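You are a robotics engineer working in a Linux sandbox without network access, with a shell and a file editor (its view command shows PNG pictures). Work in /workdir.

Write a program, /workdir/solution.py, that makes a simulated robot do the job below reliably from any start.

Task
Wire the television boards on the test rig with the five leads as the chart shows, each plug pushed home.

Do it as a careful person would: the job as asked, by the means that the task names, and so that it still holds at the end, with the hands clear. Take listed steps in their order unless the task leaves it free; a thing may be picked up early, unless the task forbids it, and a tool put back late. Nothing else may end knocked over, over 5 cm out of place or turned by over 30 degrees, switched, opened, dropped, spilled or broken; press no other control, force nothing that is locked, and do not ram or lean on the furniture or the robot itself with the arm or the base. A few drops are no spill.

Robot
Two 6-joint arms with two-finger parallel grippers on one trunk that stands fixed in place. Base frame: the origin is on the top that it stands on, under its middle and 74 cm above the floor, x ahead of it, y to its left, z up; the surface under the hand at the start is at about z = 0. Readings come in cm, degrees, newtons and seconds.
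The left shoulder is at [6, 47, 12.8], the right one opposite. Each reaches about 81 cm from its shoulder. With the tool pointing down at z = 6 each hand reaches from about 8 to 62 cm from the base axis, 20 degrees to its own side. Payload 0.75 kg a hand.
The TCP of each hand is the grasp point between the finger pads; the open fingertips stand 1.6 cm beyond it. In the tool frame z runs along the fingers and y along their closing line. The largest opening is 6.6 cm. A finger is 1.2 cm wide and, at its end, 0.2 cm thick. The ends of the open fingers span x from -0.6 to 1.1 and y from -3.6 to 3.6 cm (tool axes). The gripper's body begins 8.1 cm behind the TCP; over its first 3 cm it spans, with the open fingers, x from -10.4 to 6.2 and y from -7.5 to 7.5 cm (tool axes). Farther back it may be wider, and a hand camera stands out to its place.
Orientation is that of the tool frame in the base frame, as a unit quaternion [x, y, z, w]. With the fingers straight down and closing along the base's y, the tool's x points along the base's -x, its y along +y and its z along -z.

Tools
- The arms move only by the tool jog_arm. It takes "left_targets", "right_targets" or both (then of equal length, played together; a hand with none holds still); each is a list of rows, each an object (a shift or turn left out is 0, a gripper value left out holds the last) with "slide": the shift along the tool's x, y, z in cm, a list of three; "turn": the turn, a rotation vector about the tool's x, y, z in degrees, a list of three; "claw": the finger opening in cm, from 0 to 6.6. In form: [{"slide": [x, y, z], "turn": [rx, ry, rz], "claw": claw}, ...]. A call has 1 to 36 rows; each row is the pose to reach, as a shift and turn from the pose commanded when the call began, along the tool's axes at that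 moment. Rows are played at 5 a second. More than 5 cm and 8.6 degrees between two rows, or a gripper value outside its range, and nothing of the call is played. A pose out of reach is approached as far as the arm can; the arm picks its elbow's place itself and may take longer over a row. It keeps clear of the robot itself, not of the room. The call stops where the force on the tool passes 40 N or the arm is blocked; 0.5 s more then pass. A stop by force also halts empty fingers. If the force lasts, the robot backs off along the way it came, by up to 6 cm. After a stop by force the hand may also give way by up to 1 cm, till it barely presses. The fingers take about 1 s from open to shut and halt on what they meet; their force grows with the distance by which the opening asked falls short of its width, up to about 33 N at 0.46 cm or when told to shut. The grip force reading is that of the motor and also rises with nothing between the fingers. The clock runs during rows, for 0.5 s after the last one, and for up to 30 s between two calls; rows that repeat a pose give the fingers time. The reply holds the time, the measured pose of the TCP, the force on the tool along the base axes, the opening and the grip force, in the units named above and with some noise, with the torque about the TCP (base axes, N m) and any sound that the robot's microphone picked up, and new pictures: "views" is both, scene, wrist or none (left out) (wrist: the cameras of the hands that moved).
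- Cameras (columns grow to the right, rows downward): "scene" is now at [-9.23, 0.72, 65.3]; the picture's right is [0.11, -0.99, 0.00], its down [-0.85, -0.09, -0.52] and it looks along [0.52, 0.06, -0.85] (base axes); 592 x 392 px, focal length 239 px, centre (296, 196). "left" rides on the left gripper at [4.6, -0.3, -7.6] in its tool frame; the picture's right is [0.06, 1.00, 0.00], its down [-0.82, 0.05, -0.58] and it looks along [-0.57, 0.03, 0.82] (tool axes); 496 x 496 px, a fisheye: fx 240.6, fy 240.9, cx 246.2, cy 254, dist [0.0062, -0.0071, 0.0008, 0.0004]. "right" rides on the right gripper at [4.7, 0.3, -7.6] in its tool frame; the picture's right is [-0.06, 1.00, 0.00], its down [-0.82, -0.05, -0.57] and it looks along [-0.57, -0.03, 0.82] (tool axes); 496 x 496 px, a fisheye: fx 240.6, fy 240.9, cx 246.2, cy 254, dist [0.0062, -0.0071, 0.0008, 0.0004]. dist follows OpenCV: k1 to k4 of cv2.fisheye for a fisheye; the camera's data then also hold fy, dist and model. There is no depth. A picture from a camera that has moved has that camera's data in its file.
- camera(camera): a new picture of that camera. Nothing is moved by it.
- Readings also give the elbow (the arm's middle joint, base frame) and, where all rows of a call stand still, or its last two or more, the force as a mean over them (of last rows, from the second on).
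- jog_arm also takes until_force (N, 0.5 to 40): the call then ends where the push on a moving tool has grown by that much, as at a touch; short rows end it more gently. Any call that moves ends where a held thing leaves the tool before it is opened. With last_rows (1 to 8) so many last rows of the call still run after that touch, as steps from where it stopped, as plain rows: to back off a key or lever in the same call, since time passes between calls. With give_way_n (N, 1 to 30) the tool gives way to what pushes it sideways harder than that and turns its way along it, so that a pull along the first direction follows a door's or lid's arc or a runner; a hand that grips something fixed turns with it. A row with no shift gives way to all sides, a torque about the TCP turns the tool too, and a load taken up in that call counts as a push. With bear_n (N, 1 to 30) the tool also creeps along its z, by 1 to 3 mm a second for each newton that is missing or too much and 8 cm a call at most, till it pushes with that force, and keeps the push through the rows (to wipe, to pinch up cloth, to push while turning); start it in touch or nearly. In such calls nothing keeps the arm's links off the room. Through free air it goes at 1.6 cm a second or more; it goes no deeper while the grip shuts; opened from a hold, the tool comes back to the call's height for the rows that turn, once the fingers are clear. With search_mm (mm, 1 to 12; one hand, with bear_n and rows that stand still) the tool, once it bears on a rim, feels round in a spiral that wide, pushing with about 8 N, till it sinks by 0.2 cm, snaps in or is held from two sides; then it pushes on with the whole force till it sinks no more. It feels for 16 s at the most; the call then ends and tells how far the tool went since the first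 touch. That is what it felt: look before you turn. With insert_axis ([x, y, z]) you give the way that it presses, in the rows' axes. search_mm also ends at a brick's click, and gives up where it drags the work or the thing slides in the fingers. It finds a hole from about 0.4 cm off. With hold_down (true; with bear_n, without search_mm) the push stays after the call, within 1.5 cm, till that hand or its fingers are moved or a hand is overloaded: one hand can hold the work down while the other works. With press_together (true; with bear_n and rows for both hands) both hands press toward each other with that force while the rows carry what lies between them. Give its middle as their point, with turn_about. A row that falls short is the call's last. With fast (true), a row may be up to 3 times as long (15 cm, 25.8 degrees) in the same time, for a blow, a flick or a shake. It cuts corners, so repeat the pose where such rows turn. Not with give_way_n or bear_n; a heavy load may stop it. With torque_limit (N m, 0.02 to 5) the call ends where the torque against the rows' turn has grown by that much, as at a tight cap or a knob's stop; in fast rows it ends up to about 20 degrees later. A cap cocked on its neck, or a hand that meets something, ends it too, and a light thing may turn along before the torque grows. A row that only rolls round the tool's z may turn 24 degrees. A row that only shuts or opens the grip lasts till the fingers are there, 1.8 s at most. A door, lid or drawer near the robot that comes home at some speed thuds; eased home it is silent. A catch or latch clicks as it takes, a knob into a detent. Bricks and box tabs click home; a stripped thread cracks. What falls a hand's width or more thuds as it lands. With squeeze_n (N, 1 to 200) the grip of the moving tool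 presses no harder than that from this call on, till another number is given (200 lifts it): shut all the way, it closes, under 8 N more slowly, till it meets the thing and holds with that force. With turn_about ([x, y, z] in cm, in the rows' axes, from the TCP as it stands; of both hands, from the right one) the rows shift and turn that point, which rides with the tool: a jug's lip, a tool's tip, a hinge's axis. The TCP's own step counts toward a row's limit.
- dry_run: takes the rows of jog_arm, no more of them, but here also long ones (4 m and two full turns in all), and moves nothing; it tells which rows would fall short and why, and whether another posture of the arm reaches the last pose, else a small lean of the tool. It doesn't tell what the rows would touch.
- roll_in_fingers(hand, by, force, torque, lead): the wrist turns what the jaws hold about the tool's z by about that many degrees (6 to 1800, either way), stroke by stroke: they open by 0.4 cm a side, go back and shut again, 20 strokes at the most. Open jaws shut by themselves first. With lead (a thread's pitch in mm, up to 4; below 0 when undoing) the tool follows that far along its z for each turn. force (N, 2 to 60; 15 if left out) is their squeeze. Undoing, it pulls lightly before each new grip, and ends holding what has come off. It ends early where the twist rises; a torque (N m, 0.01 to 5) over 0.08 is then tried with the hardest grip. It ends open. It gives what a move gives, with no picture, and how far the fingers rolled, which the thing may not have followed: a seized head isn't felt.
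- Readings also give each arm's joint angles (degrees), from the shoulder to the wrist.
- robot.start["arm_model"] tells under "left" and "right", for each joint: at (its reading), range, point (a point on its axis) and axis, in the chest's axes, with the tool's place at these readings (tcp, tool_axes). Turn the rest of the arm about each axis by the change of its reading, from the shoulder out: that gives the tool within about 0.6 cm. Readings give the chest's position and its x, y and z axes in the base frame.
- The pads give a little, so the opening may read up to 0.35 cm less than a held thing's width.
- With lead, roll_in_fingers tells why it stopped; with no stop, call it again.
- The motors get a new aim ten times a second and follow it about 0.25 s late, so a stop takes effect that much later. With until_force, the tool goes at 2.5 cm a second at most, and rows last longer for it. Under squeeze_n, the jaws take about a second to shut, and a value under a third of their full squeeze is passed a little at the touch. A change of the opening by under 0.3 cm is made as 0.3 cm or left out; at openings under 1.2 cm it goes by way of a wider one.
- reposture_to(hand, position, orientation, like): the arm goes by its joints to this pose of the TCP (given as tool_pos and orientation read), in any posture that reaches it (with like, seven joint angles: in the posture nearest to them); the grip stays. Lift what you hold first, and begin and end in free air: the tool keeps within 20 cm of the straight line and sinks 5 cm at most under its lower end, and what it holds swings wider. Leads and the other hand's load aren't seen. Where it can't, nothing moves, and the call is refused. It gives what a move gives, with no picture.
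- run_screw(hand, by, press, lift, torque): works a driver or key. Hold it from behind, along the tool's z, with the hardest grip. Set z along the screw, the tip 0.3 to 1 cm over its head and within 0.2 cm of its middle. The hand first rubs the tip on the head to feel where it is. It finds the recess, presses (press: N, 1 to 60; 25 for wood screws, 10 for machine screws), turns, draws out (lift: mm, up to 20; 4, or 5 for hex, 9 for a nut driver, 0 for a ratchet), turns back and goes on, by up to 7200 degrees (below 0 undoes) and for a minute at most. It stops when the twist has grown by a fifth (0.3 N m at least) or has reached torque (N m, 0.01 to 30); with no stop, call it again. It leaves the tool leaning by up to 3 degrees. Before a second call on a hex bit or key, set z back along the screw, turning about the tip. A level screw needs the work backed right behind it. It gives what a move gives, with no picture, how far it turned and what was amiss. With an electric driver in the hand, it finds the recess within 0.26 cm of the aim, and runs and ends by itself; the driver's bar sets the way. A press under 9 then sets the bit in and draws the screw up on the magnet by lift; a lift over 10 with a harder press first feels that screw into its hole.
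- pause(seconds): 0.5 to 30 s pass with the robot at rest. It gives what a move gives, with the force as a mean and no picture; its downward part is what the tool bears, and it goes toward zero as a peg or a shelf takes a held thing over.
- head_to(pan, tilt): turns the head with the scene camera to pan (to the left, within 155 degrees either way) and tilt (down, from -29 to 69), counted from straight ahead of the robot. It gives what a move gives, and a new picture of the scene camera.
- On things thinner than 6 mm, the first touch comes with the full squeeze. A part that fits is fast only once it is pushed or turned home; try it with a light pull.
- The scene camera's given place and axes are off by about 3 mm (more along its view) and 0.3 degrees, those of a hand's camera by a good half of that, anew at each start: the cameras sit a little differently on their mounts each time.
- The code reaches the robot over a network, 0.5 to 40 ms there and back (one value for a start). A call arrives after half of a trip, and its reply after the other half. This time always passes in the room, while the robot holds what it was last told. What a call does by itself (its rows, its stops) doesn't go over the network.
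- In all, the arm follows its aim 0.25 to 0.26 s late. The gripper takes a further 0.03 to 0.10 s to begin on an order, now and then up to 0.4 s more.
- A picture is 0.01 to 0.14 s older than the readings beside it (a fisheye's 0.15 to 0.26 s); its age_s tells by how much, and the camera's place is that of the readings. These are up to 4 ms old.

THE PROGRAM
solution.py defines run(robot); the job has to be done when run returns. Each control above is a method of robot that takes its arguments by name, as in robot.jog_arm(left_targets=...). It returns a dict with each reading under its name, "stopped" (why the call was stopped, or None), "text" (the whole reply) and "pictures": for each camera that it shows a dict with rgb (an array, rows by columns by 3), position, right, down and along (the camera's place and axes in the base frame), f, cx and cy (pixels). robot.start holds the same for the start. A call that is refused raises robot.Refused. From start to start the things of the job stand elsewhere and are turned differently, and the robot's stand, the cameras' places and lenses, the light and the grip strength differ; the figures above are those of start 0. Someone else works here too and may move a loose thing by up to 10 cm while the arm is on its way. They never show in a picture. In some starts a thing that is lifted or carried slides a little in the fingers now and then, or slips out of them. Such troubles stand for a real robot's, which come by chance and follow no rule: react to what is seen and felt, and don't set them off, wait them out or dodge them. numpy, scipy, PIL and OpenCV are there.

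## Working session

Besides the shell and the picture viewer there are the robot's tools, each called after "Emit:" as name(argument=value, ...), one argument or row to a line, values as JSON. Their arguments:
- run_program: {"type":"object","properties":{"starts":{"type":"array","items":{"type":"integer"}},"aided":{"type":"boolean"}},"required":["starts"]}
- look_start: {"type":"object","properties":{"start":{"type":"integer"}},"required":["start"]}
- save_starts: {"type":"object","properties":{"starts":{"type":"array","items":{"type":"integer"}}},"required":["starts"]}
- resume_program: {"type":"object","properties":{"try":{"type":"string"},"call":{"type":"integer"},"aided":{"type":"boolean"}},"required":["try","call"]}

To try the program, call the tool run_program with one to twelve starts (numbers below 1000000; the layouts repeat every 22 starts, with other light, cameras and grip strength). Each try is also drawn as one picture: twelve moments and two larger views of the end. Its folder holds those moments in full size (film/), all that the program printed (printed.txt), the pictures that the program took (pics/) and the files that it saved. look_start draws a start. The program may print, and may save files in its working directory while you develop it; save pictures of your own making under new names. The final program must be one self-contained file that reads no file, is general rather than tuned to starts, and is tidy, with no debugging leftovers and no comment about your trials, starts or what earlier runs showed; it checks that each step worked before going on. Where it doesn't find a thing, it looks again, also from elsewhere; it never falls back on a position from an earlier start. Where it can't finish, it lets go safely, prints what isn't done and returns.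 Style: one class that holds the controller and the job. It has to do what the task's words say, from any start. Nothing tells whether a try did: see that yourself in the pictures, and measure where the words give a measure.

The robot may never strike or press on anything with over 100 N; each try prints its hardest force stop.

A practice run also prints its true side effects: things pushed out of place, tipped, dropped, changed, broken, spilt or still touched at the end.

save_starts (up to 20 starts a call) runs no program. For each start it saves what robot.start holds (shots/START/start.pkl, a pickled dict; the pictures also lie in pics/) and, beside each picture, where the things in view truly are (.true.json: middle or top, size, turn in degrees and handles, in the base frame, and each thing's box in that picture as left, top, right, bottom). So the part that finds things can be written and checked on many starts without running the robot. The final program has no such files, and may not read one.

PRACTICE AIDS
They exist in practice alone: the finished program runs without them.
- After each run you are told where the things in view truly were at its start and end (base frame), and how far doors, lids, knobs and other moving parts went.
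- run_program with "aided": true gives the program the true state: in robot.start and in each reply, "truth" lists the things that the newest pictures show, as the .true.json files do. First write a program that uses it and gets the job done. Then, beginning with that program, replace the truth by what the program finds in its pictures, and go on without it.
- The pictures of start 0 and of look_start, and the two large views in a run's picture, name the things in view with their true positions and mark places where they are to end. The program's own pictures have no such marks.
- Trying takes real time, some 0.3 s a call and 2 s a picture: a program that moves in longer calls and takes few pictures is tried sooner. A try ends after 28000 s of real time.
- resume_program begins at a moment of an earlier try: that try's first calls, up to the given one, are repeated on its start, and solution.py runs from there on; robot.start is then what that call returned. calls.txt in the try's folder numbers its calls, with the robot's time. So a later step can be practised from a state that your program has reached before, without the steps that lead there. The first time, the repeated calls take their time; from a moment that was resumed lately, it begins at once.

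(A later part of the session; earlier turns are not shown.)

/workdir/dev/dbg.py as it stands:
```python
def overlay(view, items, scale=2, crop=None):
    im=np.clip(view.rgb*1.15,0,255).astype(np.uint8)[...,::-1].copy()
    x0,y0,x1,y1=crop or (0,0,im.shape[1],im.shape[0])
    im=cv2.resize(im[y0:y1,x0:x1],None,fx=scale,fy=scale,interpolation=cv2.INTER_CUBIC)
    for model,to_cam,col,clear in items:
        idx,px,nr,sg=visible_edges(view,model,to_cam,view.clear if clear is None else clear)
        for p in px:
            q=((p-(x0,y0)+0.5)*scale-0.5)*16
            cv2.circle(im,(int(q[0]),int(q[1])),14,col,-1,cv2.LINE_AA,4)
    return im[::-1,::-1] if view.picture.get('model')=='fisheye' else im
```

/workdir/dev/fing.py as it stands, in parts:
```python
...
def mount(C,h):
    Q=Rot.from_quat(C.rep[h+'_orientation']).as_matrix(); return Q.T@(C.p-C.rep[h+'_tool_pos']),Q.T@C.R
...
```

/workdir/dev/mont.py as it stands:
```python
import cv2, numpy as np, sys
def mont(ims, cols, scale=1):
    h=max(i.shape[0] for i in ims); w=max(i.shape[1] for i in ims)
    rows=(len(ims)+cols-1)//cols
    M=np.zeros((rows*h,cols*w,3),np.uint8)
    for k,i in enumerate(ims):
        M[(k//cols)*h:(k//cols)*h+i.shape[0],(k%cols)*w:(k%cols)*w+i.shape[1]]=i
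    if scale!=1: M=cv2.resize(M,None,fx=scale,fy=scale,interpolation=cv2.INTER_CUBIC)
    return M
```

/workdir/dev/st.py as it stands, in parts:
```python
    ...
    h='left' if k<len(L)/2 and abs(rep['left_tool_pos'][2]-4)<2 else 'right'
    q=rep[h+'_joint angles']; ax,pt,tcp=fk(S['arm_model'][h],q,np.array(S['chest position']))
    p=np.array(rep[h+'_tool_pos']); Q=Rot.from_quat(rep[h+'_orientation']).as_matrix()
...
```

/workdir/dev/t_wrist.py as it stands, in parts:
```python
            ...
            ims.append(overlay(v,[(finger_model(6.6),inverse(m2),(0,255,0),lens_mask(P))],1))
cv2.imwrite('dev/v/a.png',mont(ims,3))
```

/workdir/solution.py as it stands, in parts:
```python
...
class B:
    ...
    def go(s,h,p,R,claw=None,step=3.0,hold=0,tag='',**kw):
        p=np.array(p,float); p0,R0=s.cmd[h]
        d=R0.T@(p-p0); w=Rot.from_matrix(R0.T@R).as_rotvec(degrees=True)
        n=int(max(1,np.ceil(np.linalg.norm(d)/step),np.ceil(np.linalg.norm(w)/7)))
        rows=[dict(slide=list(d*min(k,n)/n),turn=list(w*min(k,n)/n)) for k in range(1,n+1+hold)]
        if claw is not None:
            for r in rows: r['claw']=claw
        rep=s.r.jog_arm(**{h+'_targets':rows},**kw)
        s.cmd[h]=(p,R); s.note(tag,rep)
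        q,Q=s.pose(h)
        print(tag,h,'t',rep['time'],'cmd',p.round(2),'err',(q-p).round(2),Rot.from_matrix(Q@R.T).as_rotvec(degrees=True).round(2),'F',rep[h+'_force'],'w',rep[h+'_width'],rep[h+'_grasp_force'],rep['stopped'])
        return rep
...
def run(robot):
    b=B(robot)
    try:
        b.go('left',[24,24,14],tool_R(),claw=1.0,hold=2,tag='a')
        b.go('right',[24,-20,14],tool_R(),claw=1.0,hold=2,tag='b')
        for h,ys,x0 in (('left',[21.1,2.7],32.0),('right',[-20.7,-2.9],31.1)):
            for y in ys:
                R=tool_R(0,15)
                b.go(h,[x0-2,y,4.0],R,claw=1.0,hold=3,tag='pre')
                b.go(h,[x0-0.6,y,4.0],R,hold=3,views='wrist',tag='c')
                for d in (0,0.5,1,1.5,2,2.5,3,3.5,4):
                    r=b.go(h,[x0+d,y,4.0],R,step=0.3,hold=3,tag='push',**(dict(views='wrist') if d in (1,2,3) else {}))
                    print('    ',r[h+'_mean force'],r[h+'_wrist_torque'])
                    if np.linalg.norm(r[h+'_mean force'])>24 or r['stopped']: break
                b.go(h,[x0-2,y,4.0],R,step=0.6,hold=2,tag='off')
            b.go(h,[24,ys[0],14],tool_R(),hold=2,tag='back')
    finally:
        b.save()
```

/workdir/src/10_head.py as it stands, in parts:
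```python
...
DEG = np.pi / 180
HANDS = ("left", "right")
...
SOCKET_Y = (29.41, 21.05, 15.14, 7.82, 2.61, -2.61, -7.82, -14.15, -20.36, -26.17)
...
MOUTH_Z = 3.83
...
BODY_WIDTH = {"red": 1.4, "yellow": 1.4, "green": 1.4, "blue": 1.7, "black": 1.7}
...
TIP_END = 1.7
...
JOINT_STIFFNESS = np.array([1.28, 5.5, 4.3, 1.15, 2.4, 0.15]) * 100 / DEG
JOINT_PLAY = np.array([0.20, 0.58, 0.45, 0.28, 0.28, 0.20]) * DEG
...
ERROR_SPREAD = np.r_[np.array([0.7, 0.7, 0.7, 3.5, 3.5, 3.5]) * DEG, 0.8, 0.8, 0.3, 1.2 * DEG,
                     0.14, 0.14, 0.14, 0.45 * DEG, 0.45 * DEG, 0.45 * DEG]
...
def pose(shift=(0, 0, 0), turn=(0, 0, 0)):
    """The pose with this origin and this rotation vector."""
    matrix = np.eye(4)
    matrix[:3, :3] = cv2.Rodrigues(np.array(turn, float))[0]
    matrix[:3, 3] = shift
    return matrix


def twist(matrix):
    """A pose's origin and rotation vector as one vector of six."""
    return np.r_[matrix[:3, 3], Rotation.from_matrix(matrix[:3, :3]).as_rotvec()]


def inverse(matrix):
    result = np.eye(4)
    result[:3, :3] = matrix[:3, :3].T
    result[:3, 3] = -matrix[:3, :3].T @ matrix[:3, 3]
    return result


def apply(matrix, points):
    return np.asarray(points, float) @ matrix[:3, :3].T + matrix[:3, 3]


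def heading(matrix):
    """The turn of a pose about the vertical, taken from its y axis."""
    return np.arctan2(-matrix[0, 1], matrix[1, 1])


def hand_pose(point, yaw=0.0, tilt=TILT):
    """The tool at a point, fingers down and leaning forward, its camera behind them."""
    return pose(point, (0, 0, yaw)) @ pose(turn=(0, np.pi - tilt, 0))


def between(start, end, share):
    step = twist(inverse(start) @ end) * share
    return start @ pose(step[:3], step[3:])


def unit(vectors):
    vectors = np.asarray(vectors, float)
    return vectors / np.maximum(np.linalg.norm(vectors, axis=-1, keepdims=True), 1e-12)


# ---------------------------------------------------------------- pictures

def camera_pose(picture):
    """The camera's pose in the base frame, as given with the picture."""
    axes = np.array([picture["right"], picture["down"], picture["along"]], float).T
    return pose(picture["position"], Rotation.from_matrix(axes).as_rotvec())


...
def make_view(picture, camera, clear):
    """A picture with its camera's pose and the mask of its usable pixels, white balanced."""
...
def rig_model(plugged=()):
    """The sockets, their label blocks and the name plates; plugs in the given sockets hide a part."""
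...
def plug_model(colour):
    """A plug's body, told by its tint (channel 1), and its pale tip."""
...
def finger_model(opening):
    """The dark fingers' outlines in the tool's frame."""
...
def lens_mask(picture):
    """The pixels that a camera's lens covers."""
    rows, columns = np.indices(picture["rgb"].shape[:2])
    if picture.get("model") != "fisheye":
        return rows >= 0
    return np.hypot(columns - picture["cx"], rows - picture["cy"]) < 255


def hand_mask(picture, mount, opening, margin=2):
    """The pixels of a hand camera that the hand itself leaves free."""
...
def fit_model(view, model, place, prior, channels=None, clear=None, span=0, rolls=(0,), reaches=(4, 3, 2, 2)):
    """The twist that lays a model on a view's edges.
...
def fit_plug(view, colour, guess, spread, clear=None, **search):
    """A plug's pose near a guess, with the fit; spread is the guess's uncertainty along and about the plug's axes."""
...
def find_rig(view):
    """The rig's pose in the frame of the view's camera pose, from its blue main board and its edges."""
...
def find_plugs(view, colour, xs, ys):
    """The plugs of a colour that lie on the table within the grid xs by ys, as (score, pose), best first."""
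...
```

```bash
cd /workdir && cat > src/20_class.py <<'E'


# ---------------------------------------------------------------- the controller and the job

class Wiring:
    """Controls both arms and does the job."""

    def __init__(self, robot):
        self.robot = robot
        self.readings = robot.start
        self.to_rig = np.eye(4)
        self.plugged = {}
        self.arms = {hand: self.new_arm(hand) for hand in HANDS}

    # ------------------------------------------------------------ an arm's model

    def new_arm(self, hand):
        start, model = self.robot.start, self.robot.start["arm_model"][hand]
        chest = framed(start["chest position"], start["chest axes"])
        real = np.flatnonzero(np.any(model["axis"], axis=1))
        arm = SimpleNamespace(
            hand=hand, real=real, zero=np.array(model["at"])[real] * DEG,
            axes=unit(np.array(model["axis"])[real]) @ chest[:3, :3].T,
            points=apply(chest, np.array(model["point"])[real]), flange=chest @ framed(model["tcp"], model["tool_axes"]),
            error=np.zeros(len(ERROR_SPREAD)), doubt=np.diag(ERROR_SPREAD ** 2), sag=np.zeros(6), joints=None)
        arm.command = self.read(arm)
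        arm.mount = inverse(arm.command) @ camera_pose(start["pictures"][hand])
        return arm

    def kinematics(self, arm, joints):
        """The tool's pose in the base frame, and how each joint shifts and turns it."""
        frame, axes, points = np.eye(4), [], []
        for axis, point, angle in zip(arm.axes, arm.points, joints - arm.zero):
            axes.append(frame[:3, :3] @ axis)
            points.append(apply(frame, point))
            step = pose(turn=axis * angle)
            step[:3, 3] = point - step[:3, :3] @ point
            frame = frame @ step
        tool = frame @ arm.flange
        return tool, np.r_[np.cross(axes, tool[:3, 3] - points).T, np.transpose(axes)]

    def solve(self, arm, tool, joints):
        """The joint angles near the given ones that put the tool at a pose of the base frame."""
        for _ in range(12):
            here, jacobian = self.kinematics(arm, joints)
            miss = np.r_[tool[:3, 3] - here[:3, 3], twist(tool @ inverse(here))[3:]]
            step = np.linalg.lstsq(jacobian, miss, rcond=1e-5)[0]
            joints = joints + step / max(1, np.abs(step).max() / 0.3)
            if np.abs(step).max() < 1e-3:
                break
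        return joints

    def error_frames(self, error):
        """The estimated errors that come before and after an arm's joints."""
        return pose(error[6:9], (0, 0, error[9])) @ self.to_rig, pose(error[10:13], error[13:16])

    def tool(self, arm, error=None):
        """Where the tool truly is in the rig's frame, as far as is known."""
        error = arm.error if error is None else error
        before, after = self.error_frames(error)
        return before @ self.kinematics(arm, arm.joints + error[:6])[0] @ after

    def joints_for(self, arm, tool, joints):
        """The joint readings at which the tool truly has a pose of the rig's frame."""
        before, after = self.error_frames(arm.error)
        return self.solve(arm, inverse(before) @ tool @ inverse(after), joints + arm.error[:6]) - arm.error[:6]

    def read(self, arm):
        """Take over an arm's latest readings; the error seen at the tool fades as it moves on."""
        name = arm.hand + "_"
        tool = pose(self.readings[name + "tool_pos"], Rotation.from_quat(self.readings[name + "orientation"]).as_rotvec())
        if arm.joints is not None:
            moved = twist(inverse(self.kinematics(arm, arm.joints)[0]) @ tool)
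            keep = np.ones(len(ERROR_SPREAD))
            keep[10:] = np.exp(-0.005 - np.linalg.norm(moved[:3]) / 25 - np.linalg.norm(moved[3:]) / (60 * DEG))
            arm.error = arm.error * keep
            arm.doubt = arm.doubt * np.outer(keep, keep) + np.diag((1 - keep ** 2) * ERROR_SPREAD ** 2)
        arm.joints = self.solve(arm, tool, np.array(self.readings[name + "joint angles"])[arm.real] * DEG)
        arm.opening = self.readings[name + "width"]
        return tool

    def strain(self, arm):
        """How far the commanded joint angles lead the read ones, reckoned from the motors' effort."""
        name = arm.hand + "_"
        force = self.readings.get(name + "mean force", self.readings[name + "force"])
        wrench = np.r_[force, 100 * np.array(self.readings[name + "wrist_torque"])]
        return -self.kinematics(arm, arm.joints)[1].T @ wrench / JOINT_STIFFNESS

    # ------------------------------------------------------------ moving

    def play(self, arm, commands, claw=None, **options):
        """Send commanded poses of the base frame as rows; False if the robot stopped early."""
        path = [arm.command]
        for command in commands:
            path += steps_between(path[-1], command, 4.8, 8.2 * DEG)
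        for first in range(1, len(path), 36):
            rows = [twist(inverse(arm.command) @ command) for command in path[first:first + 36]]
            rows = [{"slide": row[:3].tolist(), "turn": (row[3:] / DEG).tolist()} for row in rows]
            if claw is not None:
                rows = [dict(row, claw=claw) for row in rows]
            self.readings = self.robot.jog_arm(**{arm.hand + "_targets": rows}, **options)
            self.read(arm)
            arm.command = path[first + len(rows) - 1]
            if self.readings["stopped"]:
                arm.command = self.kinematics(arm, arm.joints + self.strain(arm))[0]
                return False
        return True

    def move(self, arm, *goals, pace=3.0, hold=2, push=(0, 0, 0), claw=None, **options):
        """Take the tool through poses of the rig's frame.

        Each joint's command leads by the play that friction leaves it, and by what it
        takes to exert the force push (rig axes) at the tool.
        """
        path = [self.tool(arm)]
        for goal in goals:
            path += steps_between(path[-1], goal, pace, 5 * DEG)
        if np.linalg.norm(path[-1][:3, 3] - path[-2][:3, 3]) > 1:
            path.insert(-1, between(path[-2], path[-1], 0.7))
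        joints, commands = arm.joints, []
        for tool in path[1:]:
            previous, joints = joints, self.joints_for(arm, tool, joints)
            way = np.clip((joints - previous) / (0.04 * DEG), -1, 1)
            load = self.kinematics(arm, joints)[1][:3].T @ self.to_rig[:3, :3].T @ push / JOINT_STIFFNESS
            aim = joints + arm.sag + JOINT_PLAY * way + load
            commands.append(self.kinematics(arm, aim)[0])
        arm.aim, arm.way, arm.goal = aim, way, joints
        return self.play(arm, commands + commands[-1:] * hold, claw, **options)

    def learn_sag(self, arm, before):
        """After a free move, take what the joints that moved fell short by as their sag."""
        sliding = (np.abs(arm.way) == 1) & ((arm.joints - before) * arm.way > 0.02 * DEG)
        stuck = (np.abs(arm.way) == 1) & ~sliding
        arm.sag += np.clip(arm.goal - arm.joints, -0.6 * DEG, 0.6 * DEG) * np.where(sliding, 0.7, np.where(stuck, 1.0, 0))

    def go(self, arm, *goals, within=0.15, tries=3, **options):
        """Move through free air and close in on the last pose; False if it isn't reached."""
        for attempt in range(tries):
            before = arm.joints
            if not self.move(arm, *(goals[-1:] if attempt else goals), **options):
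                return False
            self.learn_sag(arm, before)
            miss = np.linalg.norm(self.tool(arm)[:3, 3] - goals[-1][:3, 3])
            if miss < within:
                break
        return miss < max(0.6, 2 * within)

    # ------------------------------------------------------------ looking

    def look(self, arm):
        """A hand camera's view, placed in the rig's frame."""
        picture = self.robot.camera(camera=arm.hand)["pictures"][arm.hand]
        return make_view(picture, self.tool(arm) @ arm.mount, hand_mask(picture, arm.mount, arm.opening))

    def calibrate_mount(self, arm):
        """Find how a hand camera truly sits from where it sees the fingers."""
        view = self.look(arm)
        prior = np.diag(np.square([0.2] * 3 + [0.15 * DEG] * 3))
        fit = fit_model(view, finger_model(arm.opening), lambda x: inverse(arm.mount @ pose(x[:3], x[3:])), prior,
                        clear=lens_mask(view.picture), span=12, reaches=(3, 2, 2))
        if fit.share > 0.5:
            arm.mount = arm.mount @ pose(fit.twist[:3], fit.twist[3:])
        return fit.share > 0.5

    def sight_rig(self, arm, view):
        """Correct what is known of an arm's errors, and the view's place, by the rig in the view."""
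        nudges = np.eye(len(ERROR_SPREAD)) * 1e-5
        to_camera = inverse(view.camera)
        effect = np.array([twist(to_camera @ self.tool(arm, arm.error + nudge) @ arm.mount) / 1e-5 for nudge in nudges]).T
        prior = effect @ arm.doubt @ effect.T
        stray = 240 * np.sqrt(np.diag(prior)[:2].max() / 15 ** 2 + np.diag(prior)[3:5].max())
        roll = np.sqrt(prior[5, 5])
        rolls = np.arange(-round(2.5 * roll / (1.5 * DEG)), round(2.5 * roll / (1.5 * DEG)) + 1) * 1.5 * DEG
        fit = fit_model(view, rig_model(self.plugged), lambda x: inverse(pose(x[:3], x[3:])) @ to_camera, prior,
                        span=int(np.clip(2.5 * stray, 6, 60)), rolls=rolls, reaches=(6, 4, 3, 2, 2) if stray > 8 else (3, 2, 2))
        fit.good = fit.count >= 14 and fit.share > 0.5
        if fit.good:
            gain = arm.doubt @ effect.T @ np.linalg.inv(prior)
            arm.error = arm.error + gain @ fit.twist
            arm.doubt = arm.doubt - gain @ (prior - fit.covariance) @ gain.T
            view.camera = self.tool(arm) @ arm.mount
        return fit
E
python - <<'E'
import re
s=open('/workdir/src/10_head.py').read()
s=s.replace('''def twist(matrix):''','''def framed(origin, axes):
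    """The pose with this origin and these three axes."""
    return pose(origin, Rotation.from_matrix(np.transpose(axes)).as_rotvec())


def twist(matrix):''')
s=s.replace('''    axes = np.array([picture["right"], picture["down"], picture["along"]], float).T
    return pose(picture["position"], Rotation.from_matrix(axes).as_rotvec())''','''    return framed(picture["position"], [picture["right"], picture["down"], picture["along"]])''')
s=s.replace('''def unit(vectors):''','''def steps_between(start, end, length, angle):
    """The poses after each of the equal steps, no longer than given, that lead from start to end."""
    whole = twist(inverse(start) @ end)
    count = int(np.ceil(max(np.linalg.norm(whole[:3]) / length, np.linalg.norm(whole[3:]) / angle, 1)))
    return [between(start, end, (k + 1) / count) for k in range(count)]


def unit(vectors):''')
open('/workdir/src/10_head.py','w').write(s)
E
cat > dev/rec.py <<'E'


import pickle, copy, time
np.set_printoptions(linewidth=220, suppress=True, precision=2)
class Rec:
    def __init__(s, robot):
        s.r = robot; s.start = robot.start; s.log = [('start', {}, robot.start)]; s.Refused = robot.Refused
    def __getattr__(s, n):
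        f = getattr(s.r, n)
        def g(**kw):
            rep = f(**kw); s.log.append((n, kw, rep)); return rep
        return g
def fmt(T):
    z = T[:3, 2]
    return f"{T[:3,3]} yaw {heading(T)/DEG:.1f} roll {np.arcsin(T[2,1])/DEG:.1f} pitch {np.arcsin(T[2,0])/DEG:.1f}"
E
cat > dev/x1.py <<'E'

GRIP = hand_pose((-0.15, 0, 1.38))
def run(robot):
    R = Rec(robot); w = Wiring(R); shots = []
    def sight(arm, tag, items=()):
        v = w.look(arm); t0 = w.tool(arm); f = w.sight_rig(arm, v)
        print(tag, 'rig', f.good, f.count, round(f.share, 2), 'd', twist(inverse(t0) @ w.tool(arm)) * [1,1,1,57,57,57], 'tool', fmt(w.tool(arm)))
        return v
    def shot(tag, v, arm, plug=None, colour=None):
        items = [(rig_model(), inverse(v.camera), (0, 255, 0), None)]
        if plug is not None: items.append((plug_model(colour), inverse(v.camera) @ plug, (255, 0, 255), None))
        cv2.imwrite(f'd{len(shots):02d}_{tag}.png', overlay(v, items, 2)); shots.append((tag, len(R.log), v.camera, plug, copy.deepcopy(arm)))
    def go(arm, *g, **kw):
        ok = w.go(arm, *g, **kw); T = w.tool(arm)
        print('  go', ok, len(R.log), 'miss', T[:3,3] - g[-1][:3,3], twist(T @ inverse(g[-1]))[3:] / DEG, 'sag', arm.sag / DEG, 'strainerr', (w.solve(arm, arm.command, arm.joints) - arm.joints - w.strain(arm)) / DEG)
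    try:
        for arm, s in zip(w.arms.values(), (1, -1)):
            P = hand_pose((29, 42 * s, 20), 0, 0)
            w.readings = R.reposture_to(hand=arm.hand, position=P[:3, 3].tolist(), orientation=Rotation.from_matrix(P[:3, :3]).as_quat().tolist(), like=list(w.readings[arm.hand + '_joint angles']))
            w.read(arm); arm.command = P; print(w.readings['text'][:200])
            print('strainerr', (w.solve(arm, arm.command, arm.joints) - arm.joints)/DEG, w.strain(arm) / DEG)
            w.play(arm, [P, P]); print(w.calibrate_mount(arm), arm.mount[:3, 3])
        P = R.camera(camera='scene')['pictures']['scene']
        v = make_view(P, camera_pose(P), lens_mask(P)); rig = find_rig(v); w.to_rig = inverse(rig); v.camera = w.to_rig @ v.camera
        print('rig', fmt(rig))
        for hand, colour, socket, pick in (('left', 'black', 2, max), ('right', 'blue', 7, min)):
            arm = w.arms[hand]
            F = [f for f in find_plugs(v, colour, np.arange(-24, 1, 0.2), np.arange(-40, 40, 0.2))][:2]
            plug = pick(F, key=lambda f: f[1][1, 3])[1]; print('plug', fmt(plug))
            ys = SOCKET_Y[socket]
            go(arm, hand_pose((-5, ys, 12)), hand_pose((-4, ys, 8)), within=0.5)
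            shot('cal', sight(arm, 'cal'), arm)
            go(arm, hand_pose((-3, ys, 5.5)), within=0.3)
            shot('cal2', sight(arm, 'cal2'), arm)
            for k, (up, claw) in enumerate(((5, 6.6), (1.8, BODY_WIDTH[colour] + 1.2))):
                go(arm, pose((0, 0, up)) @ plug @ GRIP, claw=claw, hold=3)
                u = sight(arm, 'hover')
                c = plug[:3, 3]
                F = find_plugs(u, colour, np.arange(c[0] - 6, c[0] + 6, 0.1), np.arange(c[1] - 6, c[1] + 6, 0.1))
                print([(round(s, 2), fmt(p)) for s, p in F])
                if k == 0: plug = min(F, key=lambda f: np.linalg.norm(f[1][:3, 3] - c))[1]
                f = fit_plug(u, colour, plug, (0.3, 0.3, 0.1, 1 * DEG, 1.5 * DEG, 6 * DEG), span=8, rolls=np.arange(-6, 7, 3) * DEG)
                print('fit', f.count, round(f.share, 2), fmt(f.pose)); shot('hover', u, arm, f.pose, colour)
                plug = pose((*f.pose[:2, 3], 0.5), (0, 0, heading(f.pose)))
            go(arm, pose((0, 0, 0.4)) @ plug @ GRIP, within=0.08, pace=1)
            w.move(arm, pose((0, 0, -0.25)) @ plug @ GRIP, pace=0.3, hold=3)
            print('down', fmt(w.tool(arm)), w.readings[hand + '_mean force'], 'rel', fmt(inverse(plug) @ w.tool(arm)))
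            u = w.look(arm); shot('down', u, arm, plug, colour)
            w.play(arm, [arm.command] * 5, claw=0.0)
            print('shut', fmt(w.tool(arm)), w.readings[hand + '_mean force'], arm.opening, w.readings[hand + '_grasp_force'])
            held = inverse(GRIP)
            def inhand(u, tag):
                f = fit_plug(u, colour, w.tool(arm) @ inverse(GRIP), (0.25, 0.05, 0.06, 1 * DEG, 3 * DEG, 1.5 * DEG), span=6)
                h = inverse(w.tool(arm)) @ f.pose
                print(tag, 'held', f.count, round(f.share, 2), fmt(GRIP @ h), 'w', arm.opening, 'tip', apply(f.pose, (TIP_END, 0, 0)) - (0, ys, MOUTH_Z)); shot(tag, u, arm, f.pose, colour)
                return h
            inhand(w.look(arm), 'shut')
            go(arm, pose((0, 0, 3.3)) @ plug @ GRIP, pace=1.5)
            held = inhand(sight(arm, 'lift'), 'lift')
            for gap in (3, 1.3, 0.6):
                go(arm, pose((-TIP_END - gap, ys, MOUTH_Z)) @ inverse(held), pace=1.5, within=0.05, tries=5)
                held = inhand(sight(arm, 'gap'), 'gap')
            print('CALL', len(R.log) - 1)
            pickle.dump((w.arms, w.to_rig, held), open(f'state_{hand}.pkl', 'wb'))
            for x in (-0.2, 0.1, 0.4):
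                w.move(arm, pose((-TIP_END + x, ys, MOUTH_Z)) @ inverse(held), pace=0.15, hold=3)
                print('x', x, w.readings[hand + '_mean force'], apply(w.tool(arm) @ held, (TIP_END, 0, 0)) - (0, ys, MOUTH_Z), w.readings['text'][-100:] if 'sound' in w.readings['text'] else '')
                inhand(w.look(arm), 'touch')
            for F in (4, 8, 14, 20, 26):
                w.move(arm, pose((-TIP_END + 0.7, ys, MOUTH_Z)) @ inverse(held), pace=0.15, hold=3, push=(F, 0, 0))
                print('F', F, w.readings[hand + '_mean force'], apply(w.tool(arm) @ held, (TIP_END, 0, 0)) - (0, ys, MOUTH_Z), [k for k in w.readings if 'sound' in k], w.readings['stopped'])
                inhand(w.look(arm), 'push')
            w.move(arm, w.tool(arm), hold=2)
            w.play(arm, [arm.command] * 4, claw=BODY_WIDTH[colour] + 1.2)
            shot('open', sight(arm, 'open'), arm)
            go(arm, pose((-1, 0, 4)) @ w.tool(arm), pace=1)
            shot('end', sight(arm, 'end'), arm)
            go(arm, hand_pose((-5, ys, 14)), w.to_rig @ hand_pose((29, 42 if hand == 'left' else -42, 20), 0, 0), within=1)
    finally:
        pickle.dump((R.log, shots), open('log.pkl', 'wb'))
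E
cat src/10_head.py src/20_class.py dev/dbg.py dev/rec.py dev/x1.py > solution.py && python -c "import solution"
```

```text
(no output)
```

Emit:
run_program(
  starts=[0],
  aided=true,
)

```text
start 0: the program ran to its end; ended at 141 s after 128 calls; force stops 0; side effects: none; picture: runs/006_start0/film.png
truly, at the start (base frame, cm): red lead middle [18.8, 29.3, 0.3]; red plug middle [24.3, 36.0, 0.5], turned -60.0 degrees; red plug middle [27.3, 31.1, 0.5], turned -58.0 degrees; black lead middle [19.0, 26.0, 0.5]; black plug middle [27.7, 24.6, 0.5], turned -120.0 degrees; black plug middle [25.0, 20.1, 0.5], turned -111.0 degrees; blue lead middle [18.8, -20.1, 0.4]; blue plug middle [24.4, -12.9, 0.5], turned -56.0 degrees; blue plug middle [27.3, -18.5, 0.5], turned -56.0 degrees; yellow lead middle [15.5, -27.6, 0.4]; yellow plug middle [26.4, -25.9, 0.5], turned -111.0 degrees; yellow plug middle [21.5, -35.9, 0.5], turned -110.0 degrees; green lead middle [13.5, 5.2, 0.2]; green plug middle [25.7, 10.7, 0.5], turned -108.0 degrees; green plug middle [20.1, -6.5, 0.5], turned -108.0 degrees; wiring chart middle [55.4, 9.3, 11.5], turned -89.0 degrees
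truly, at the end (base frame, cm): red lead middle [18.8, 29.3, 0.3]; red plug middle [24.3, 36.0, 0.5], turned -60.0 degrees; red plug middle [27.3, 31.0, 0.5], turned -57.0 degrees; black lead middle [22.5, 13.4, 2.1]; black plug middle [31.0, 14.8, 4.0], turned -90.0 degrees; black plug middle [29.6, 15.1, 0.6], turned -57.0 degrees; blue lead middle [21.4, -14.5, 1.5]; blue plug middle [26.5, -8.5, 0.5], turned -67.0 degrees; blue plug middle [30.9, -14.4, 4.0], turned -90.0 degrees; yellow lead middle [18.0, -23.2, 0.7]; yellow plug middle [29.1, -19.9, 0.7], turned -110.0 degrees; yellow plug middle [21.3, -35.5, 0.5], turned -137.0 degrees; green lead middle [13.5, 5.1, 0.2]; green plug middle [25.7, 10.7, 0.5], turned -106.0 degrees; green plug middle [20.1, -6.5, 0.5], turned -108.0 degrees; wiring chart middle [55.4, 9.3, 11.5], turned -89.0 degrees
roll -0.0 pitch 0.7 w 1.58 tip [-2.96  0.08  0.01]
  go True 100 miss [-0.02 -0.07 -0.11] [ 0.02 -0.02  0.02] sag [ 0.12 -0.69 -0.53 -0.15 -0.04  0.3 ] strainerr [ 0.31 -0.19 -0.29 -0.37 -0.27  0.97]
gap rig True 90 0.96 d [-0.02 -0.07  0.03 -0.02  0.1  -0.02] tool [ -3.36 -14.3    5.11] yaw -0.1 roll 0.0 pitch -14.2
gap held 22 1.0 [ 0.24  0.   -0.02] yaw 0.4 roll -0.1 pitch 0.2 w 1.58 tip [-1.29 -0.14 -0.14]
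  go True 106 miss [ 0.02  0.03 -0.08] [ 0.02 -0.14  0.31] sag [ 0.05 -0.86 -0.36  0.02 -0.09  0.19] strainerr [-0.02 -0.39 -0.07 -0.22 -0.29  0.33]
gap rig True 123 0.98 d [-0.03  0.01  0.05 -0.26  0.06 -0.18] tool [ -2.62 -14.11   5.12] yaw 0.2 roll 0.3 pitch -14.9
gap held 22 1.0 [ 0.24  0.   -0.03] yaw 0.2 roll 0.0 pitch 0.8 w 1.58 tip [-0.53  0.06 -0.1 ]
CALL 106
x -0.2 [-1.59, -2.57, -0.27] [-0.24  0.07 -0.  ] 
touch held 22 1.0 [ 0.24  0.01 -0.03] yaw 0.1 roll -0.0 pitch 0.3 w 1.58 tip [-0.24  0.07 -0.02]
x 0.1 [-2.53, -2.64, 0.63] [-0.02  0.14  0.03] 
touch held 22 1.0 [ 0.25 -0.   -0.03] yaw 0.2 roll -0.2 pitch -0.5 w 1.58 tip [-0.01  0.13 -0.01]
x 0.4 [-6.0, -5.32, 2.45] [0.09 0.19 0.01] 
touch held 22 1.0 [ 0.24 -0.01  0.  ] yaw -0.0 roll -0.2 pitch -3.0 w 1.58 tip [ 0.08  0.17 -0.08]
F 4 [-12.72, -8.4, 4.78] [0.09 0.2  0.03] [] None
push held 22 1.0 [ 0.24 -0.01  0.01] yaw 0.0 roll -0.2 pitch -2.9 w 1.58 tip [ 0.08  0.18 -0.05]
F 8 [-16.76, -7.79, 4.82] [0.09 0.19 0.03] [] None
push held 22 1.0 [ 0.24 -0.01  0.  ] yaw -0.0 roll -0.2 pitch -3.2 w 1.58 tip [ 0.08  0.17 -0.06]
F 14 [-22.91, -9.9, 5.5] [0.12 0.17 0.05] [] None
push held 20 0.95 [ 0.23 -0.01  0.02] yaw -0.0 roll -0.1 pitch -4.0 w 1.58 tip [ 0.1   0.15 -0.05]
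F 20 [-23.74, -4.07, 0.62] [0.77 0.09 0.09] [] None
push held 12 0.57 [ 0.24 -0.01 -0.  ] yaw 0.0 roll -0.1 pitch -2.9 w 1.58 tip [0.77 0.08 0.  ]
F 26 [-23.18, 4.48, 2.16] [0.77 0.08 0.1 ] [] None
push held 12 0.57 [ 0.24 -0.01 -0.  ] yaw 0.0 roll -0.1 pitch -2.7 w 1.58 tip [0.77 0.07 0.02]
open rig True 111 0.82 d [ 0.03 -0.08  0.08  0.05 -0.18  0.02] tool [ -1.36 -14.17   5.22] yaw -0.3 roll -0.0 pitch -14.3
  go True 127 miss [-0.06  0.05 -0.11] [-0.04  0.48 -0.1 ] sag [ 0.13 -1.02 -0.23 -0.37 -0.18  0.42] strainerr [ 0.36 -1.55 -0.56 -0.24 -0.02  0.37]
end rig True 289 0.92 d [-0.09 -0.04 -0.08  0.1  -0.01  0.16] tool [ -2.35 -14.16   9.22] yaw -0.6 roll -0.1 pitch -13.8
  go True 129 miss [-0.21 -0.04  0.24] [-0.22 -1.03 -0.14] sag [ 0.   -1.02 -0.44 -0.14 -0.15  0.17] strainerr [-0.26 -0.2  -0.72  0.24  0.19 -0.05]
```

```bash
cd /workdir && ls runs/006_start0; cut -c1-230 runs/006_start0/printed.txt | head -100
```

```text
calls.txt
d00_cal.png
d01_cal2.png
d02_hover.png
d03_hover.png
d04_down.png
d05_shut.png
d06_lift.png
d07_gap.png
d08_gap.png
d09_gap.png
d10_touch.png
d11_touch.png
d12_touch.png
d13_push.png
d14_push.png
d15_push.png
d16_push.png
d17_push.png
d18_open.png
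d19_end.png
d20_cal.png
d21_cal2.png
d22_hover.png
d23_hover.png
d24_down.png
d25_shut.png
d26_lift.png
d27_gap.png
d28_gap.png
d29_gap.png
d30_touch.png
d31_touch.png
d32_touch.png
d33_push.png
d34_push.png
d35_push.png
d36_push.png
d37_push.png
d38_open.png
d39_end.png
film
film.png
log.pkl
pics
printed.txt
solution.py
state_left.pkl
state_right.pkl
time: 1.4
left_tool_pos: [29.03, 41.94, 19.7]
left_orientation: [-0.002, 1.0, 0.001, -0.01]
left_force: [2.2, -1.0, 1.1]
left_wrist_torque: [0.03, 0.13, -0.01]
left_width: 6.6
left_grasp_force: 0.1
le
strainerr [-0.01 -0.92  0.15 -0.13 -0.37 -0.23] [-0.1  -0.01  0.17 -0.09  0.14  0.06]
True [ 4.96 -0.25 -8.  ]
time: 4.7
left_tool_pos: [28.98, 41.96, 19.65]
left_orientation: [-0.001, 1.0, 0.001, -0.01]
left_force: [2.4, -0.4, 1.0]
left_wrist_torque: [0.0, 0.08, 0.01]
left_width: 6.6
left_grasp_force: 0.1
lef
strainerr [-0.26 -0.74 -0.01  0.   -0.3  -0.14] [-0.1   0.05  0.2  -0.11  0.09 -0.06]
True [ 4.45  0.34 -7.71]
rig [31.94  0.   -0.  ] yaw -0.2 roll 0.0 pitch 0.0
plug [-4.4 25.   0.5] yaw -30.0 roll 0.0 pitch 0.0
  go True 10 miss [ 0.06 -0.11 -0.08] [ 0.2  -0.06 -0.44] sag [ 0.03 -0.62 -0.35 -0.01 -0.04  0.15] strainerr [ 0.03 -1.13 -0.59 -0.16 -0.29  0.31]
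cal rig True 214 0.99 d [ 0.05 -0.21 -0.14  2.24  2.07 -1.86] tool [-4.03 14.83  8.04] yaw 0.8 roll -2.4 pitch -12.9
  go True 12 miss [-0.07  0.06 -0.11] [0.29 0.11 0.05] sag [-0.01 -0.72 -0.36 -0.01 -0.16  0.11] strainerr [-0.21 -0.27 -0.04 -0.29 -0.49  0.62]
cal2 rig True 130 0.99 d [ 0.17 -0.04  0.04  0.19 -0.09  0.2 ] tool [-3.22 15.16  5.31] yaw -0.2 roll 0.2 pitch -15.0
  go True 15 miss [ 0.02  0.09 -0.06] [ 0.49  0.06 -0.29] sag [ 0.03 -0.6  -0.36 -0.07 -0.26  0.32] strainerr [-0.12 -0.04 -0.58 -0.21  0.08  0.6 ]
hover rig True 140 0.97 d [ 0.2   0.   -0.13 -0.32  0.36 -0.1 ] tool [-4.71 25.28  6.89] yaw -30.1 roll 0.7 pitch -14.3
[(1.53, '[-4.3 25.2  0.5] yaw -30.0 roll 0.0 pitch 0.0'), (1.46, '[-6.8 20.7  0.5] yaw -22.5 roll 0.0 pitch 0.0'), (1.02, '[-8.  21.6  0.5] yaw 127.5 roll 0.0 pitch 0.0'), (1.02, '[-5.4 26.3  0.5] yaw 127.5 roll 0.0 pitch 0.0')]
fit 48 0.98 [-4.33 25.13  0.49] yaw -30.3 roll -0.1 pitch -2.3
  go True 17 miss [-0.05 -0.03 -0.01] [-0.05 -0.06  0.25] sag [-0.1  -0.58 -0.39  0.06 -0.27 -0.09] strainerr [-0.4  -0.07 -0.07 -0.22 -0.58 -0.17]
hover rig True 72 0.92 d [ 0.1  -0.06  0.04  0.02  0.12  0.1 ] tool [-4.62 25.16  3.6 ] yaw -30.2 roll -0.0 pitch -15.0
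[(1.49, '[-4.33 25.23  0.5 ] yaw -30.0 roll 0.0 pitch 0.0'), (1.18, '[-7.23 21.73  0.5 ] yaw -0.0 roll 0.0 pitch 0.0'), (1.1, '[-5.43 26.33  0.5 ] yaw 127.5 roll 0.0 pitch 0.0'), (0.94, '[-10.13  22.23   0.5 ] yaw 22.5 roll 0.0 pi
fit 47 1.0 [-4.34 25.15  0.5 ] yaw -30.5 roll -0.0 pitch -3.0
  go True 21 miss [-0.05  0.07 -0.12] [ 0.14 -0.03 -0.14] sag [ 0.03 -0.65 -0.52  0.02  0.01  0.14] strainerr [ 0.2  -0.16 -0.23 -0.25 -0.25  0.07]
down [-4.49 25.22  1.88] yaw -30.8 roll -0.0 pitch -15.1 [-6.0, 3.96, 16.98] rel [-0.17 -0.02  1.38] yaw -0.3 roll -0.0 pitch -15.1
shut [-4.59 24.93  1.9 ] yaw -30.5 roll -0.3 pitch -15.7 [-6.42, 2.05, 16.65] 1.61 32.8
shut held 23 1.0 [ 0.08 -0.01 -0.03] yaw -1.9 roll 0.1 pitch -3.1 w 1.61 tip [-2.96  8.74 -3.42]
  go True 28 miss [-0.02 -0.01  0.21] [-0.15  0.03 -0.01] sag [ 0.01 -0.41 -0.48 -0.09 -0.1   0.07] strainerr [ 0.15 -0.75 -0.78  0.12  0.05 -0.16]
lift rig True 49 0.92 d [-0.    0.03 -0.04  0.    0.03 -0.03] tool [-4.48 25.24  5.43] yaw -30.5 roll -0.2 pitch -15.0
lift held 23 1.0 [ 0.1  -0.   -0.04] yaw -1.7 roll 0.1 pitch -3.3 w 1.61 tip [-2.83  9.06  0.08]
  go True 34 miss [ 0.07 -0.08  0.09] [-0.15 -0.22 -0.4 ] sag [ 0.15 -0.83 -0.4  -0.23 -0.08  0.33] strainerr [ 0.41 -1.31 -0.05 -0.48 -0.46  0.49]
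gap rig True 114 0.95 d [-0.01 -0.13 -0.03  0.53  0.41  0.08] tool [-4.96 14.92  5.35] yaw 1.1 roll -0.9 pitch -18.1
gap held 22 0.96 [ 0.08 -0.   -0.03] yaw -1.4 roll 0.2 pitch -2.6 w 1.61 tip [-2.96 -0.24  0.14]
  go True 40 miss [0.04 0.07 0.01] [ 0.07 -0.08  0.12] sag [ 0.08 -0.89 -0.49 -0.27  0.1   0.27] strainerr [-0.01 -0.91 -0.77  0.13  0.4  -0.33]
gap rig True 152 0.93 d [ 0.01  0.03  0.03 -0.08  0.04  0.03] tool [-3.25 15.23  5.21] yaw 1.5 roll -0.1 pitch -17.6
gap held 21 0.91 [ 0.07  0.   -0.03] yaw -1.2 roll 0.0 pitch -3.3 w 1.58 tip [-1.27  0.11 -0.04]
  go True 44 miss [0.03 0.01 0.02] [ 0.11 -0.09 -0.18] sag [ 0.09 -0.86 -0.44 -0.24  0.06  0.24] strainerr [ 0.15 -0.44 -0.35 -0.5  -0.08  0.18]
gap rig True 166 0.91 d [ 0.02  0.06 -0.01 -0.14 -0.    0.23] tool [-2.59 15.2   5.24] yaw 0.8 roll 0.2 pitch -18.4
gap held 22 0.96 [ 0.08  0.   -0.03] yaw -1.2 roll 0.1 pitch -2.6 w 1.58 tip [-0.57  0.06  0.04]
CALL 44
x -0.2 [-1.56, 2.44, -0.18] [-0.23  0.03 -0.03] 
touch held 23 1.0 [ 0.09  0.   -0.04] yaw -1.0 roll 0.1 pitch -2.8 w 1.58 tip [-0.22  0.04 -0.04]
x 0.1 [-3.69, 4.23, 1.1] [ 0.07 -0.11 -0.03] 
touch held 23 0.96 [ 0.09  0.01 -0.04] yaw -0.8 roll 0.2 pitch -3.8 w 1.58 tip [ 0.07 -0.09 -0.07]
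x 0.4 [-3.53, 3.35, 0.68] [ 0.07 -0.12 -0.05] 
touch held 23 0.96 [ 0.09  0.01 -0.04] yaw -0.8 roll 0.3 pitch -3.8 w 1.58 tip [ 0.08 -0.1  -0.09]
F 4 [-11.24, 6.98, 2.52] [ 0.08 -0.13 -0.  ] [] None
push held 23 0.96 [ 0.08  0.01 -0.03] yaw -0.6 roll 0.2 pitch -4.4 w 1.58 tip [ 0.08 -0.1  -0.05]
F 8 [-17.76, 9.47, 5.11] [ 0.08 -0.15 -0.  ] [] None
push held 22 0.96 [ 0.08  0.01 -0.03] yaw -0.3 roll 0.1 pitch -4.4 w 1.58 tip [ 0.08 -0.11 -0.05]
F 14 [-22.2, 8.07, 4.67] [ 0.11 -0.15 -0.01] [] None
push held 20 0.87 [ 0.07  0.01 -0.01] yaw -0.4 roll 0.1 pitch -5.3 w 1.58 tip [ 0.1  -0.11 -0.07]
F 20 [-20.14, 3.65, -3.96] [ 0.77 -0.01  0.  ] [] None
push held 8 0.33 [0.43 0.01 0.03] yaw -0.1 roll 0.1 pitch 0.7 w 1.58 tip [1.11 0.04 0.18]
F 26 [-22.36, -2.39, -7.51] [ 0.77 -0.02 -0.  ] [] None
push held 11 0.46 [ 0.43 -0.02  0.03] yaw -0.3 roll 0.1 pitch 0.9 w 1.58 tip [ 1.1  -0.01  0.18]
open rig True 187 0.87 d [-0.01 -0.06  0.03  0.26 -0.19 -0.21] tool [-1.21 15.17  5.18] yaw 0.7 roll -0.0 pitch -18.2
  go True 67 miss [-0.16  0.19 -0.19] [ 0.14  0.4  -0.09] sag [ 0.04 -0.77 -0.76 -0.28  0.11  0.16] strainerr [-0.2  -0.26 -0.55 -0.19  0.35  0.01]
end rig True 290 0.89 d [-0.09 -0.02 -0.01 -0.05  0.   -0.04] tool [-2.29 15.34  9.03] yaw 0.7 roll 0.2 pitch -17.8
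  go True 69 miss [-0.08  0.13  0.36] [ 0.01 -0.77  0.12] sag [ 0.17 -0.77 -0.57 -0.28 -0.01  0.19] strainerr [ 0.14 -0.35 -0.88  0.12  0.18  0.04]
plug [ -4.8 -18.4   0.5] yaw 30.0 roll 0.0 pitch 0.0
  go True 71 miss [-0.16  0.01 -0.16] [-0.17  0.52 -0.26] sag [ 0.11 -0.6  -0.44 -0.29 -0.03  0.09] strainerr [ 0.18 -1.12 -0.84 -0.15  0.11  0.62]
cal rig True 140 0.99 d [-0.15  0.44 -0.21 -1.32  2.09 -2.63] tool [ -4.06 -13.7    8.08] yaw 2.6 roll 0.5 pitch -12.4
  go True 73 miss [ 0.08 -0.17 -0.07] [-0.24 -0.13  0.09] sag [ 0.21 -0.58 -0.59 -0.12  0.    0.16] strainerr [ 0.08 -0.07 -0.31 -0.35 -0.25  0.6 ]
cal2 rig True 104 0.97 d [ 0.12  0.06  0.02  0.01  0.01 -0.15] tool [ -3.03 -14.27   5.37] yaw 0.2 roll -0.3 pitch -15.1
  go True 77 miss [0.24 0.18 0.16] [ 0.28 -0.63 -0.04] sag [ 0.07 -0.63 -0.33  0.13  0.01 -0.2 ] strainerr [-0.15 -1.1  -0.63  0.09 -0.16 -0.28]
hover rig True 219 1.0 d [ 0.08  0.05 -0.06 -0.07  0.42  0.05] tool [ -4.8  -18.3    7.08] yaw 29.9 roll 0.0 pitch -15.3
[(1.55, '[ -4.7 -18.6   0.5] yaw 30.0 roll 0.0 pitch 0.0'), (1.1, '[ -7.2 -12.6   0.5] yaw -37.5 roll 0.0 pitch 0.0'), (0.93, '[ -8.4 -13.5   0.5] yaw -105.0 roll 0.0 pitch -0.0')]
fit 48 1.0 [ -4.69 -18.47   0.44] yaw 33.4 roll 0.1 pitch -0.2
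  go True 79 miss [ 0.02 -0.12 -0.04] [-0.2   0.04  0.45] sag [ 0.2  -0.6  -0.39  0.13 -0.05  0.22] strainerr [ 0.19 -0.11 -0.08 -0.31 -0.37  0.07]
hover rig True 98 1.0 d [ 0.09  0.14 -0.   -0.19 -0.04 -0.07] tool [ -4.95 -18.61   3.62] yaw 34.0 roll 0.0 pitch -14.9
[(1.56, '[ -4.59 -18.57   0.5 ] yaw 30.0 roll 0.0 pitch 0.0'), (1.18, '[ -7.69 -13.27   0.5 ] yaw -60.0 roll 0.0 pitch 0.0'), (0.92, '[ -5.79 -19.47   0.5 ] yaw -127.5 roll 0.0 pitch -0.0')]
fit 47 1.0 [ -4.7  -18.48   0.45] yaw 33.5 roll 0.1 pitch -0.3
  go True 83 miss [-0.13  0.09 -0.  ] [-0.11  0.11  0.26] sag [ 0.23 -0.61 -0.23 -0.32 -0.19  0.44] strainerr [ 0.08 -0.39  0.13 -0.68 -0.56  0.81]
down [ -5.01 -18.52   1.86] yaw 34.1 roll -0.1 pitch -15.1 [-6.91, -7.71, 20.77] rel [-0.28  0.14  1.36] yaw 0.6 roll -0.1 pitch -15.1
shut [ -5.35 -18.06   1.83] yaw 34.3 roll 0.4 pitch -15.6 [-5.63, -1.46, 14.09] 1.58 33.4
shut held 22 1.0 [ 0.24  0.01 -0.03] yaw 0.3 roll 0.0 pitch 0.3 w 1.58 tip [-3.64 -2.71 -3.38]
  go True 88 miss [-0.1   0.03 -0.1 ] [0.23 0.1  0.21] sag [ 0.22 -0.61 -0.4  -0.6   0.11  0.73] strainerr [ 0.16 -1.07 -0.84 -0.44  0.46  0.28]
lift rig True 100 1.0 d [ 0.   -0.03  0.01  0.12  0.24  0.05] tool [ -4.9  -18.56   5.07] yaw 33.6 roll 0.1 pitch -14.8
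lift held 20 0.91 [ 0.23  0.   -0.02] yaw 0.5 roll -0.0 pitch 0.4 w 1.58 tip [-3.19 -3.24 -0.16]
  go True 94 miss [ 0.01 -0.01 -0.06] [-0.14 -0.28  0.21] sag [-0.07 -0.65 -0.51  0.04  0.01 -0.02] strainerr [ 0.12 -1.23 -0.28 -0.16 -0.44  0.25]
gap rig True 97 0.99 d [-0.04  0.09 -0.07  0.04  0.4  -0.02] tool [ -5.03 -14.07   5.25] yaw -0.2 roll -0.2 pitch -14.5
gap held 20 0.91 [ 0.23  0.01 -0.03] yaw 0.1 roll -0.0 pitch 0.7 w 1.58 tip [-2.96  0.08  0.01]
  go True 100 miss [-0.02 -0.07 -0.11] [ 0.02 -0.02  0.02] sag [ 0.12 -0.69 -0.53 -0.15 -0.04  0.3 ] strainerr [ 0.31 -0.19 -0.29 -0.37 -0.27  0.97]
gap rig True 90 0.96 d [-0.02 -0.07  0.03 -0.02  0.1  -0.02] tool [ -3.36 -14.3    5.11] yaw -0.1 roll 0.0 pitch -14.2
gap held 22 1.0 [ 0.24  0.   -0.02] yaw 0.4 roll -0.1 pitch 0.2 w 1.58 tip [-1.29 -0.14 -0.14]
  go True 106 miss [ 0.02  0.03 -0.08] [ 0.02 -0.14  0.31] sag [ 0.05 -0.86 -0.36  0.02 -0.09  0.19] strainerr [-0.02 -0.39 -0.07 -0.22 -0.29  0.33]
gap rig True 123 0.98 d [-0.03  0.01  0.05 -0.26  0.06 -0.18] tool [ -2.62 -14.11   5.12] yaw 0.2 roll 0.3 pitch -14.9
gap held 22 1.0 [ 0.24  0.   -0.03] yaw 0.2 roll 0.0 pitch 0.8 w 1.58 tip [-0.53  0.06 -0.1 ]
```

View /workdir/runs/006_start0/film.png

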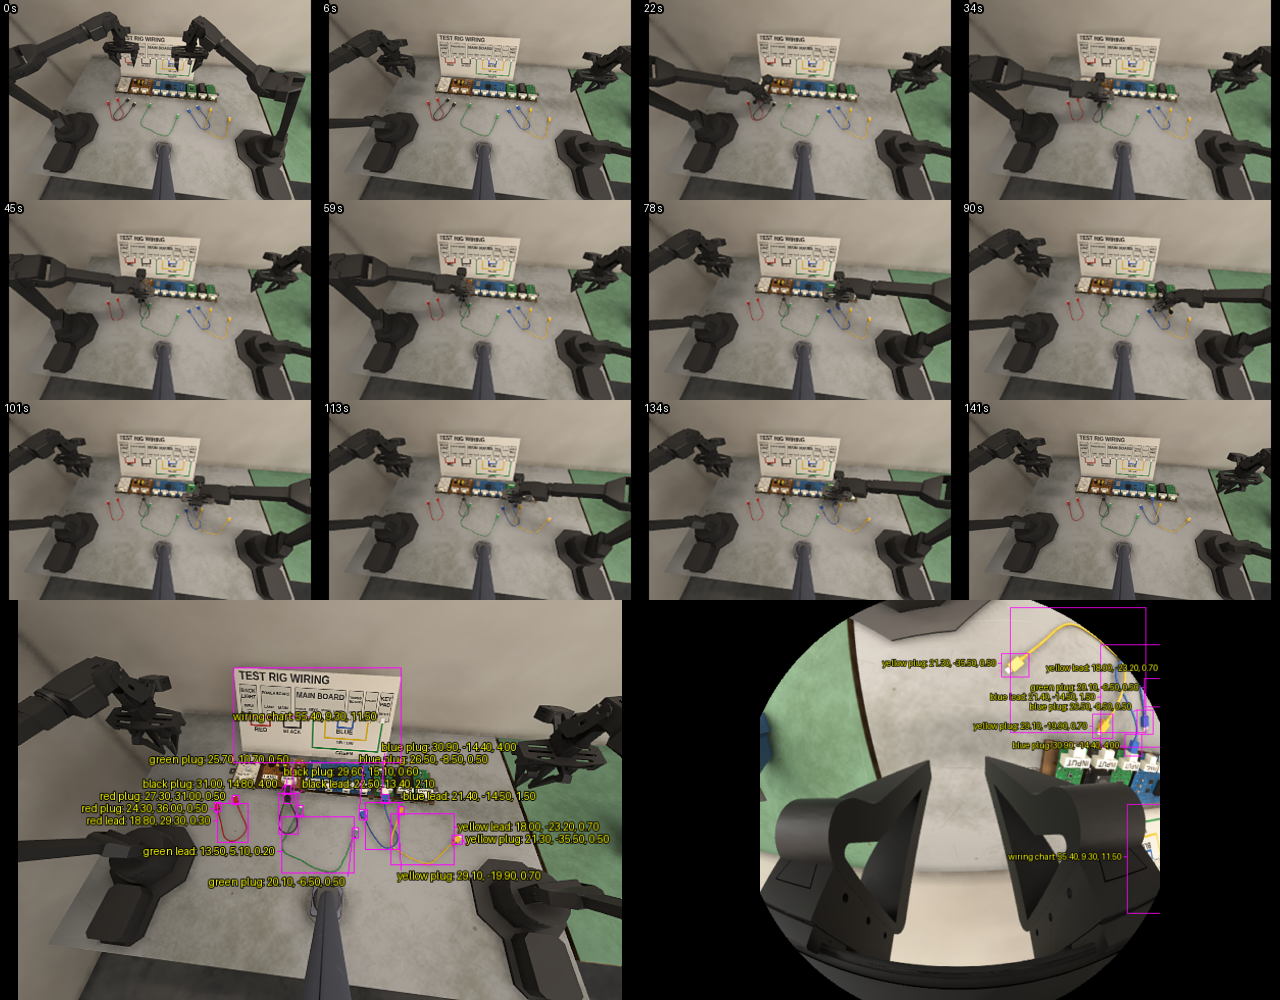

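```bash
cd /workdir && cat > dev/show.py <<'E'
import sys,glob; sys.path.insert(0,'dev')
from mont import *
d=sys.argv[1]; cols=int(sys.argv[2]); crop=[int(x) for x in sys.argv[3].split(',')]; sc=float(sys.argv[4])
ims=[]
for k in sys.argv[5:]:
    for f in sorted(glob.glob(f'{d}/d{k}_*.png')):
        im=cv2.imread(f)[crop[1]:crop[3],crop[0]:crop[2]].copy(); im=cv2.resize(im,None,fx=sc,fy=sc,interpolation=cv2.INTER_AREA if sc<1 else cv2.INTER_CUBIC)
        cv2.putText(im,f.split('/')[-1][:-4],(4,16),0,0.55,(0,255,255),1,cv2.LINE_AA); ims.append(im)
cv2.imwrite('dev/v/a.png',mont(ims,cols))
E
python dev/show.py runs/006_start0 4 320,380,680,800 1 03 04 06 07 08 09 11 15 16 18 19 39
```

```text
(no output)
```

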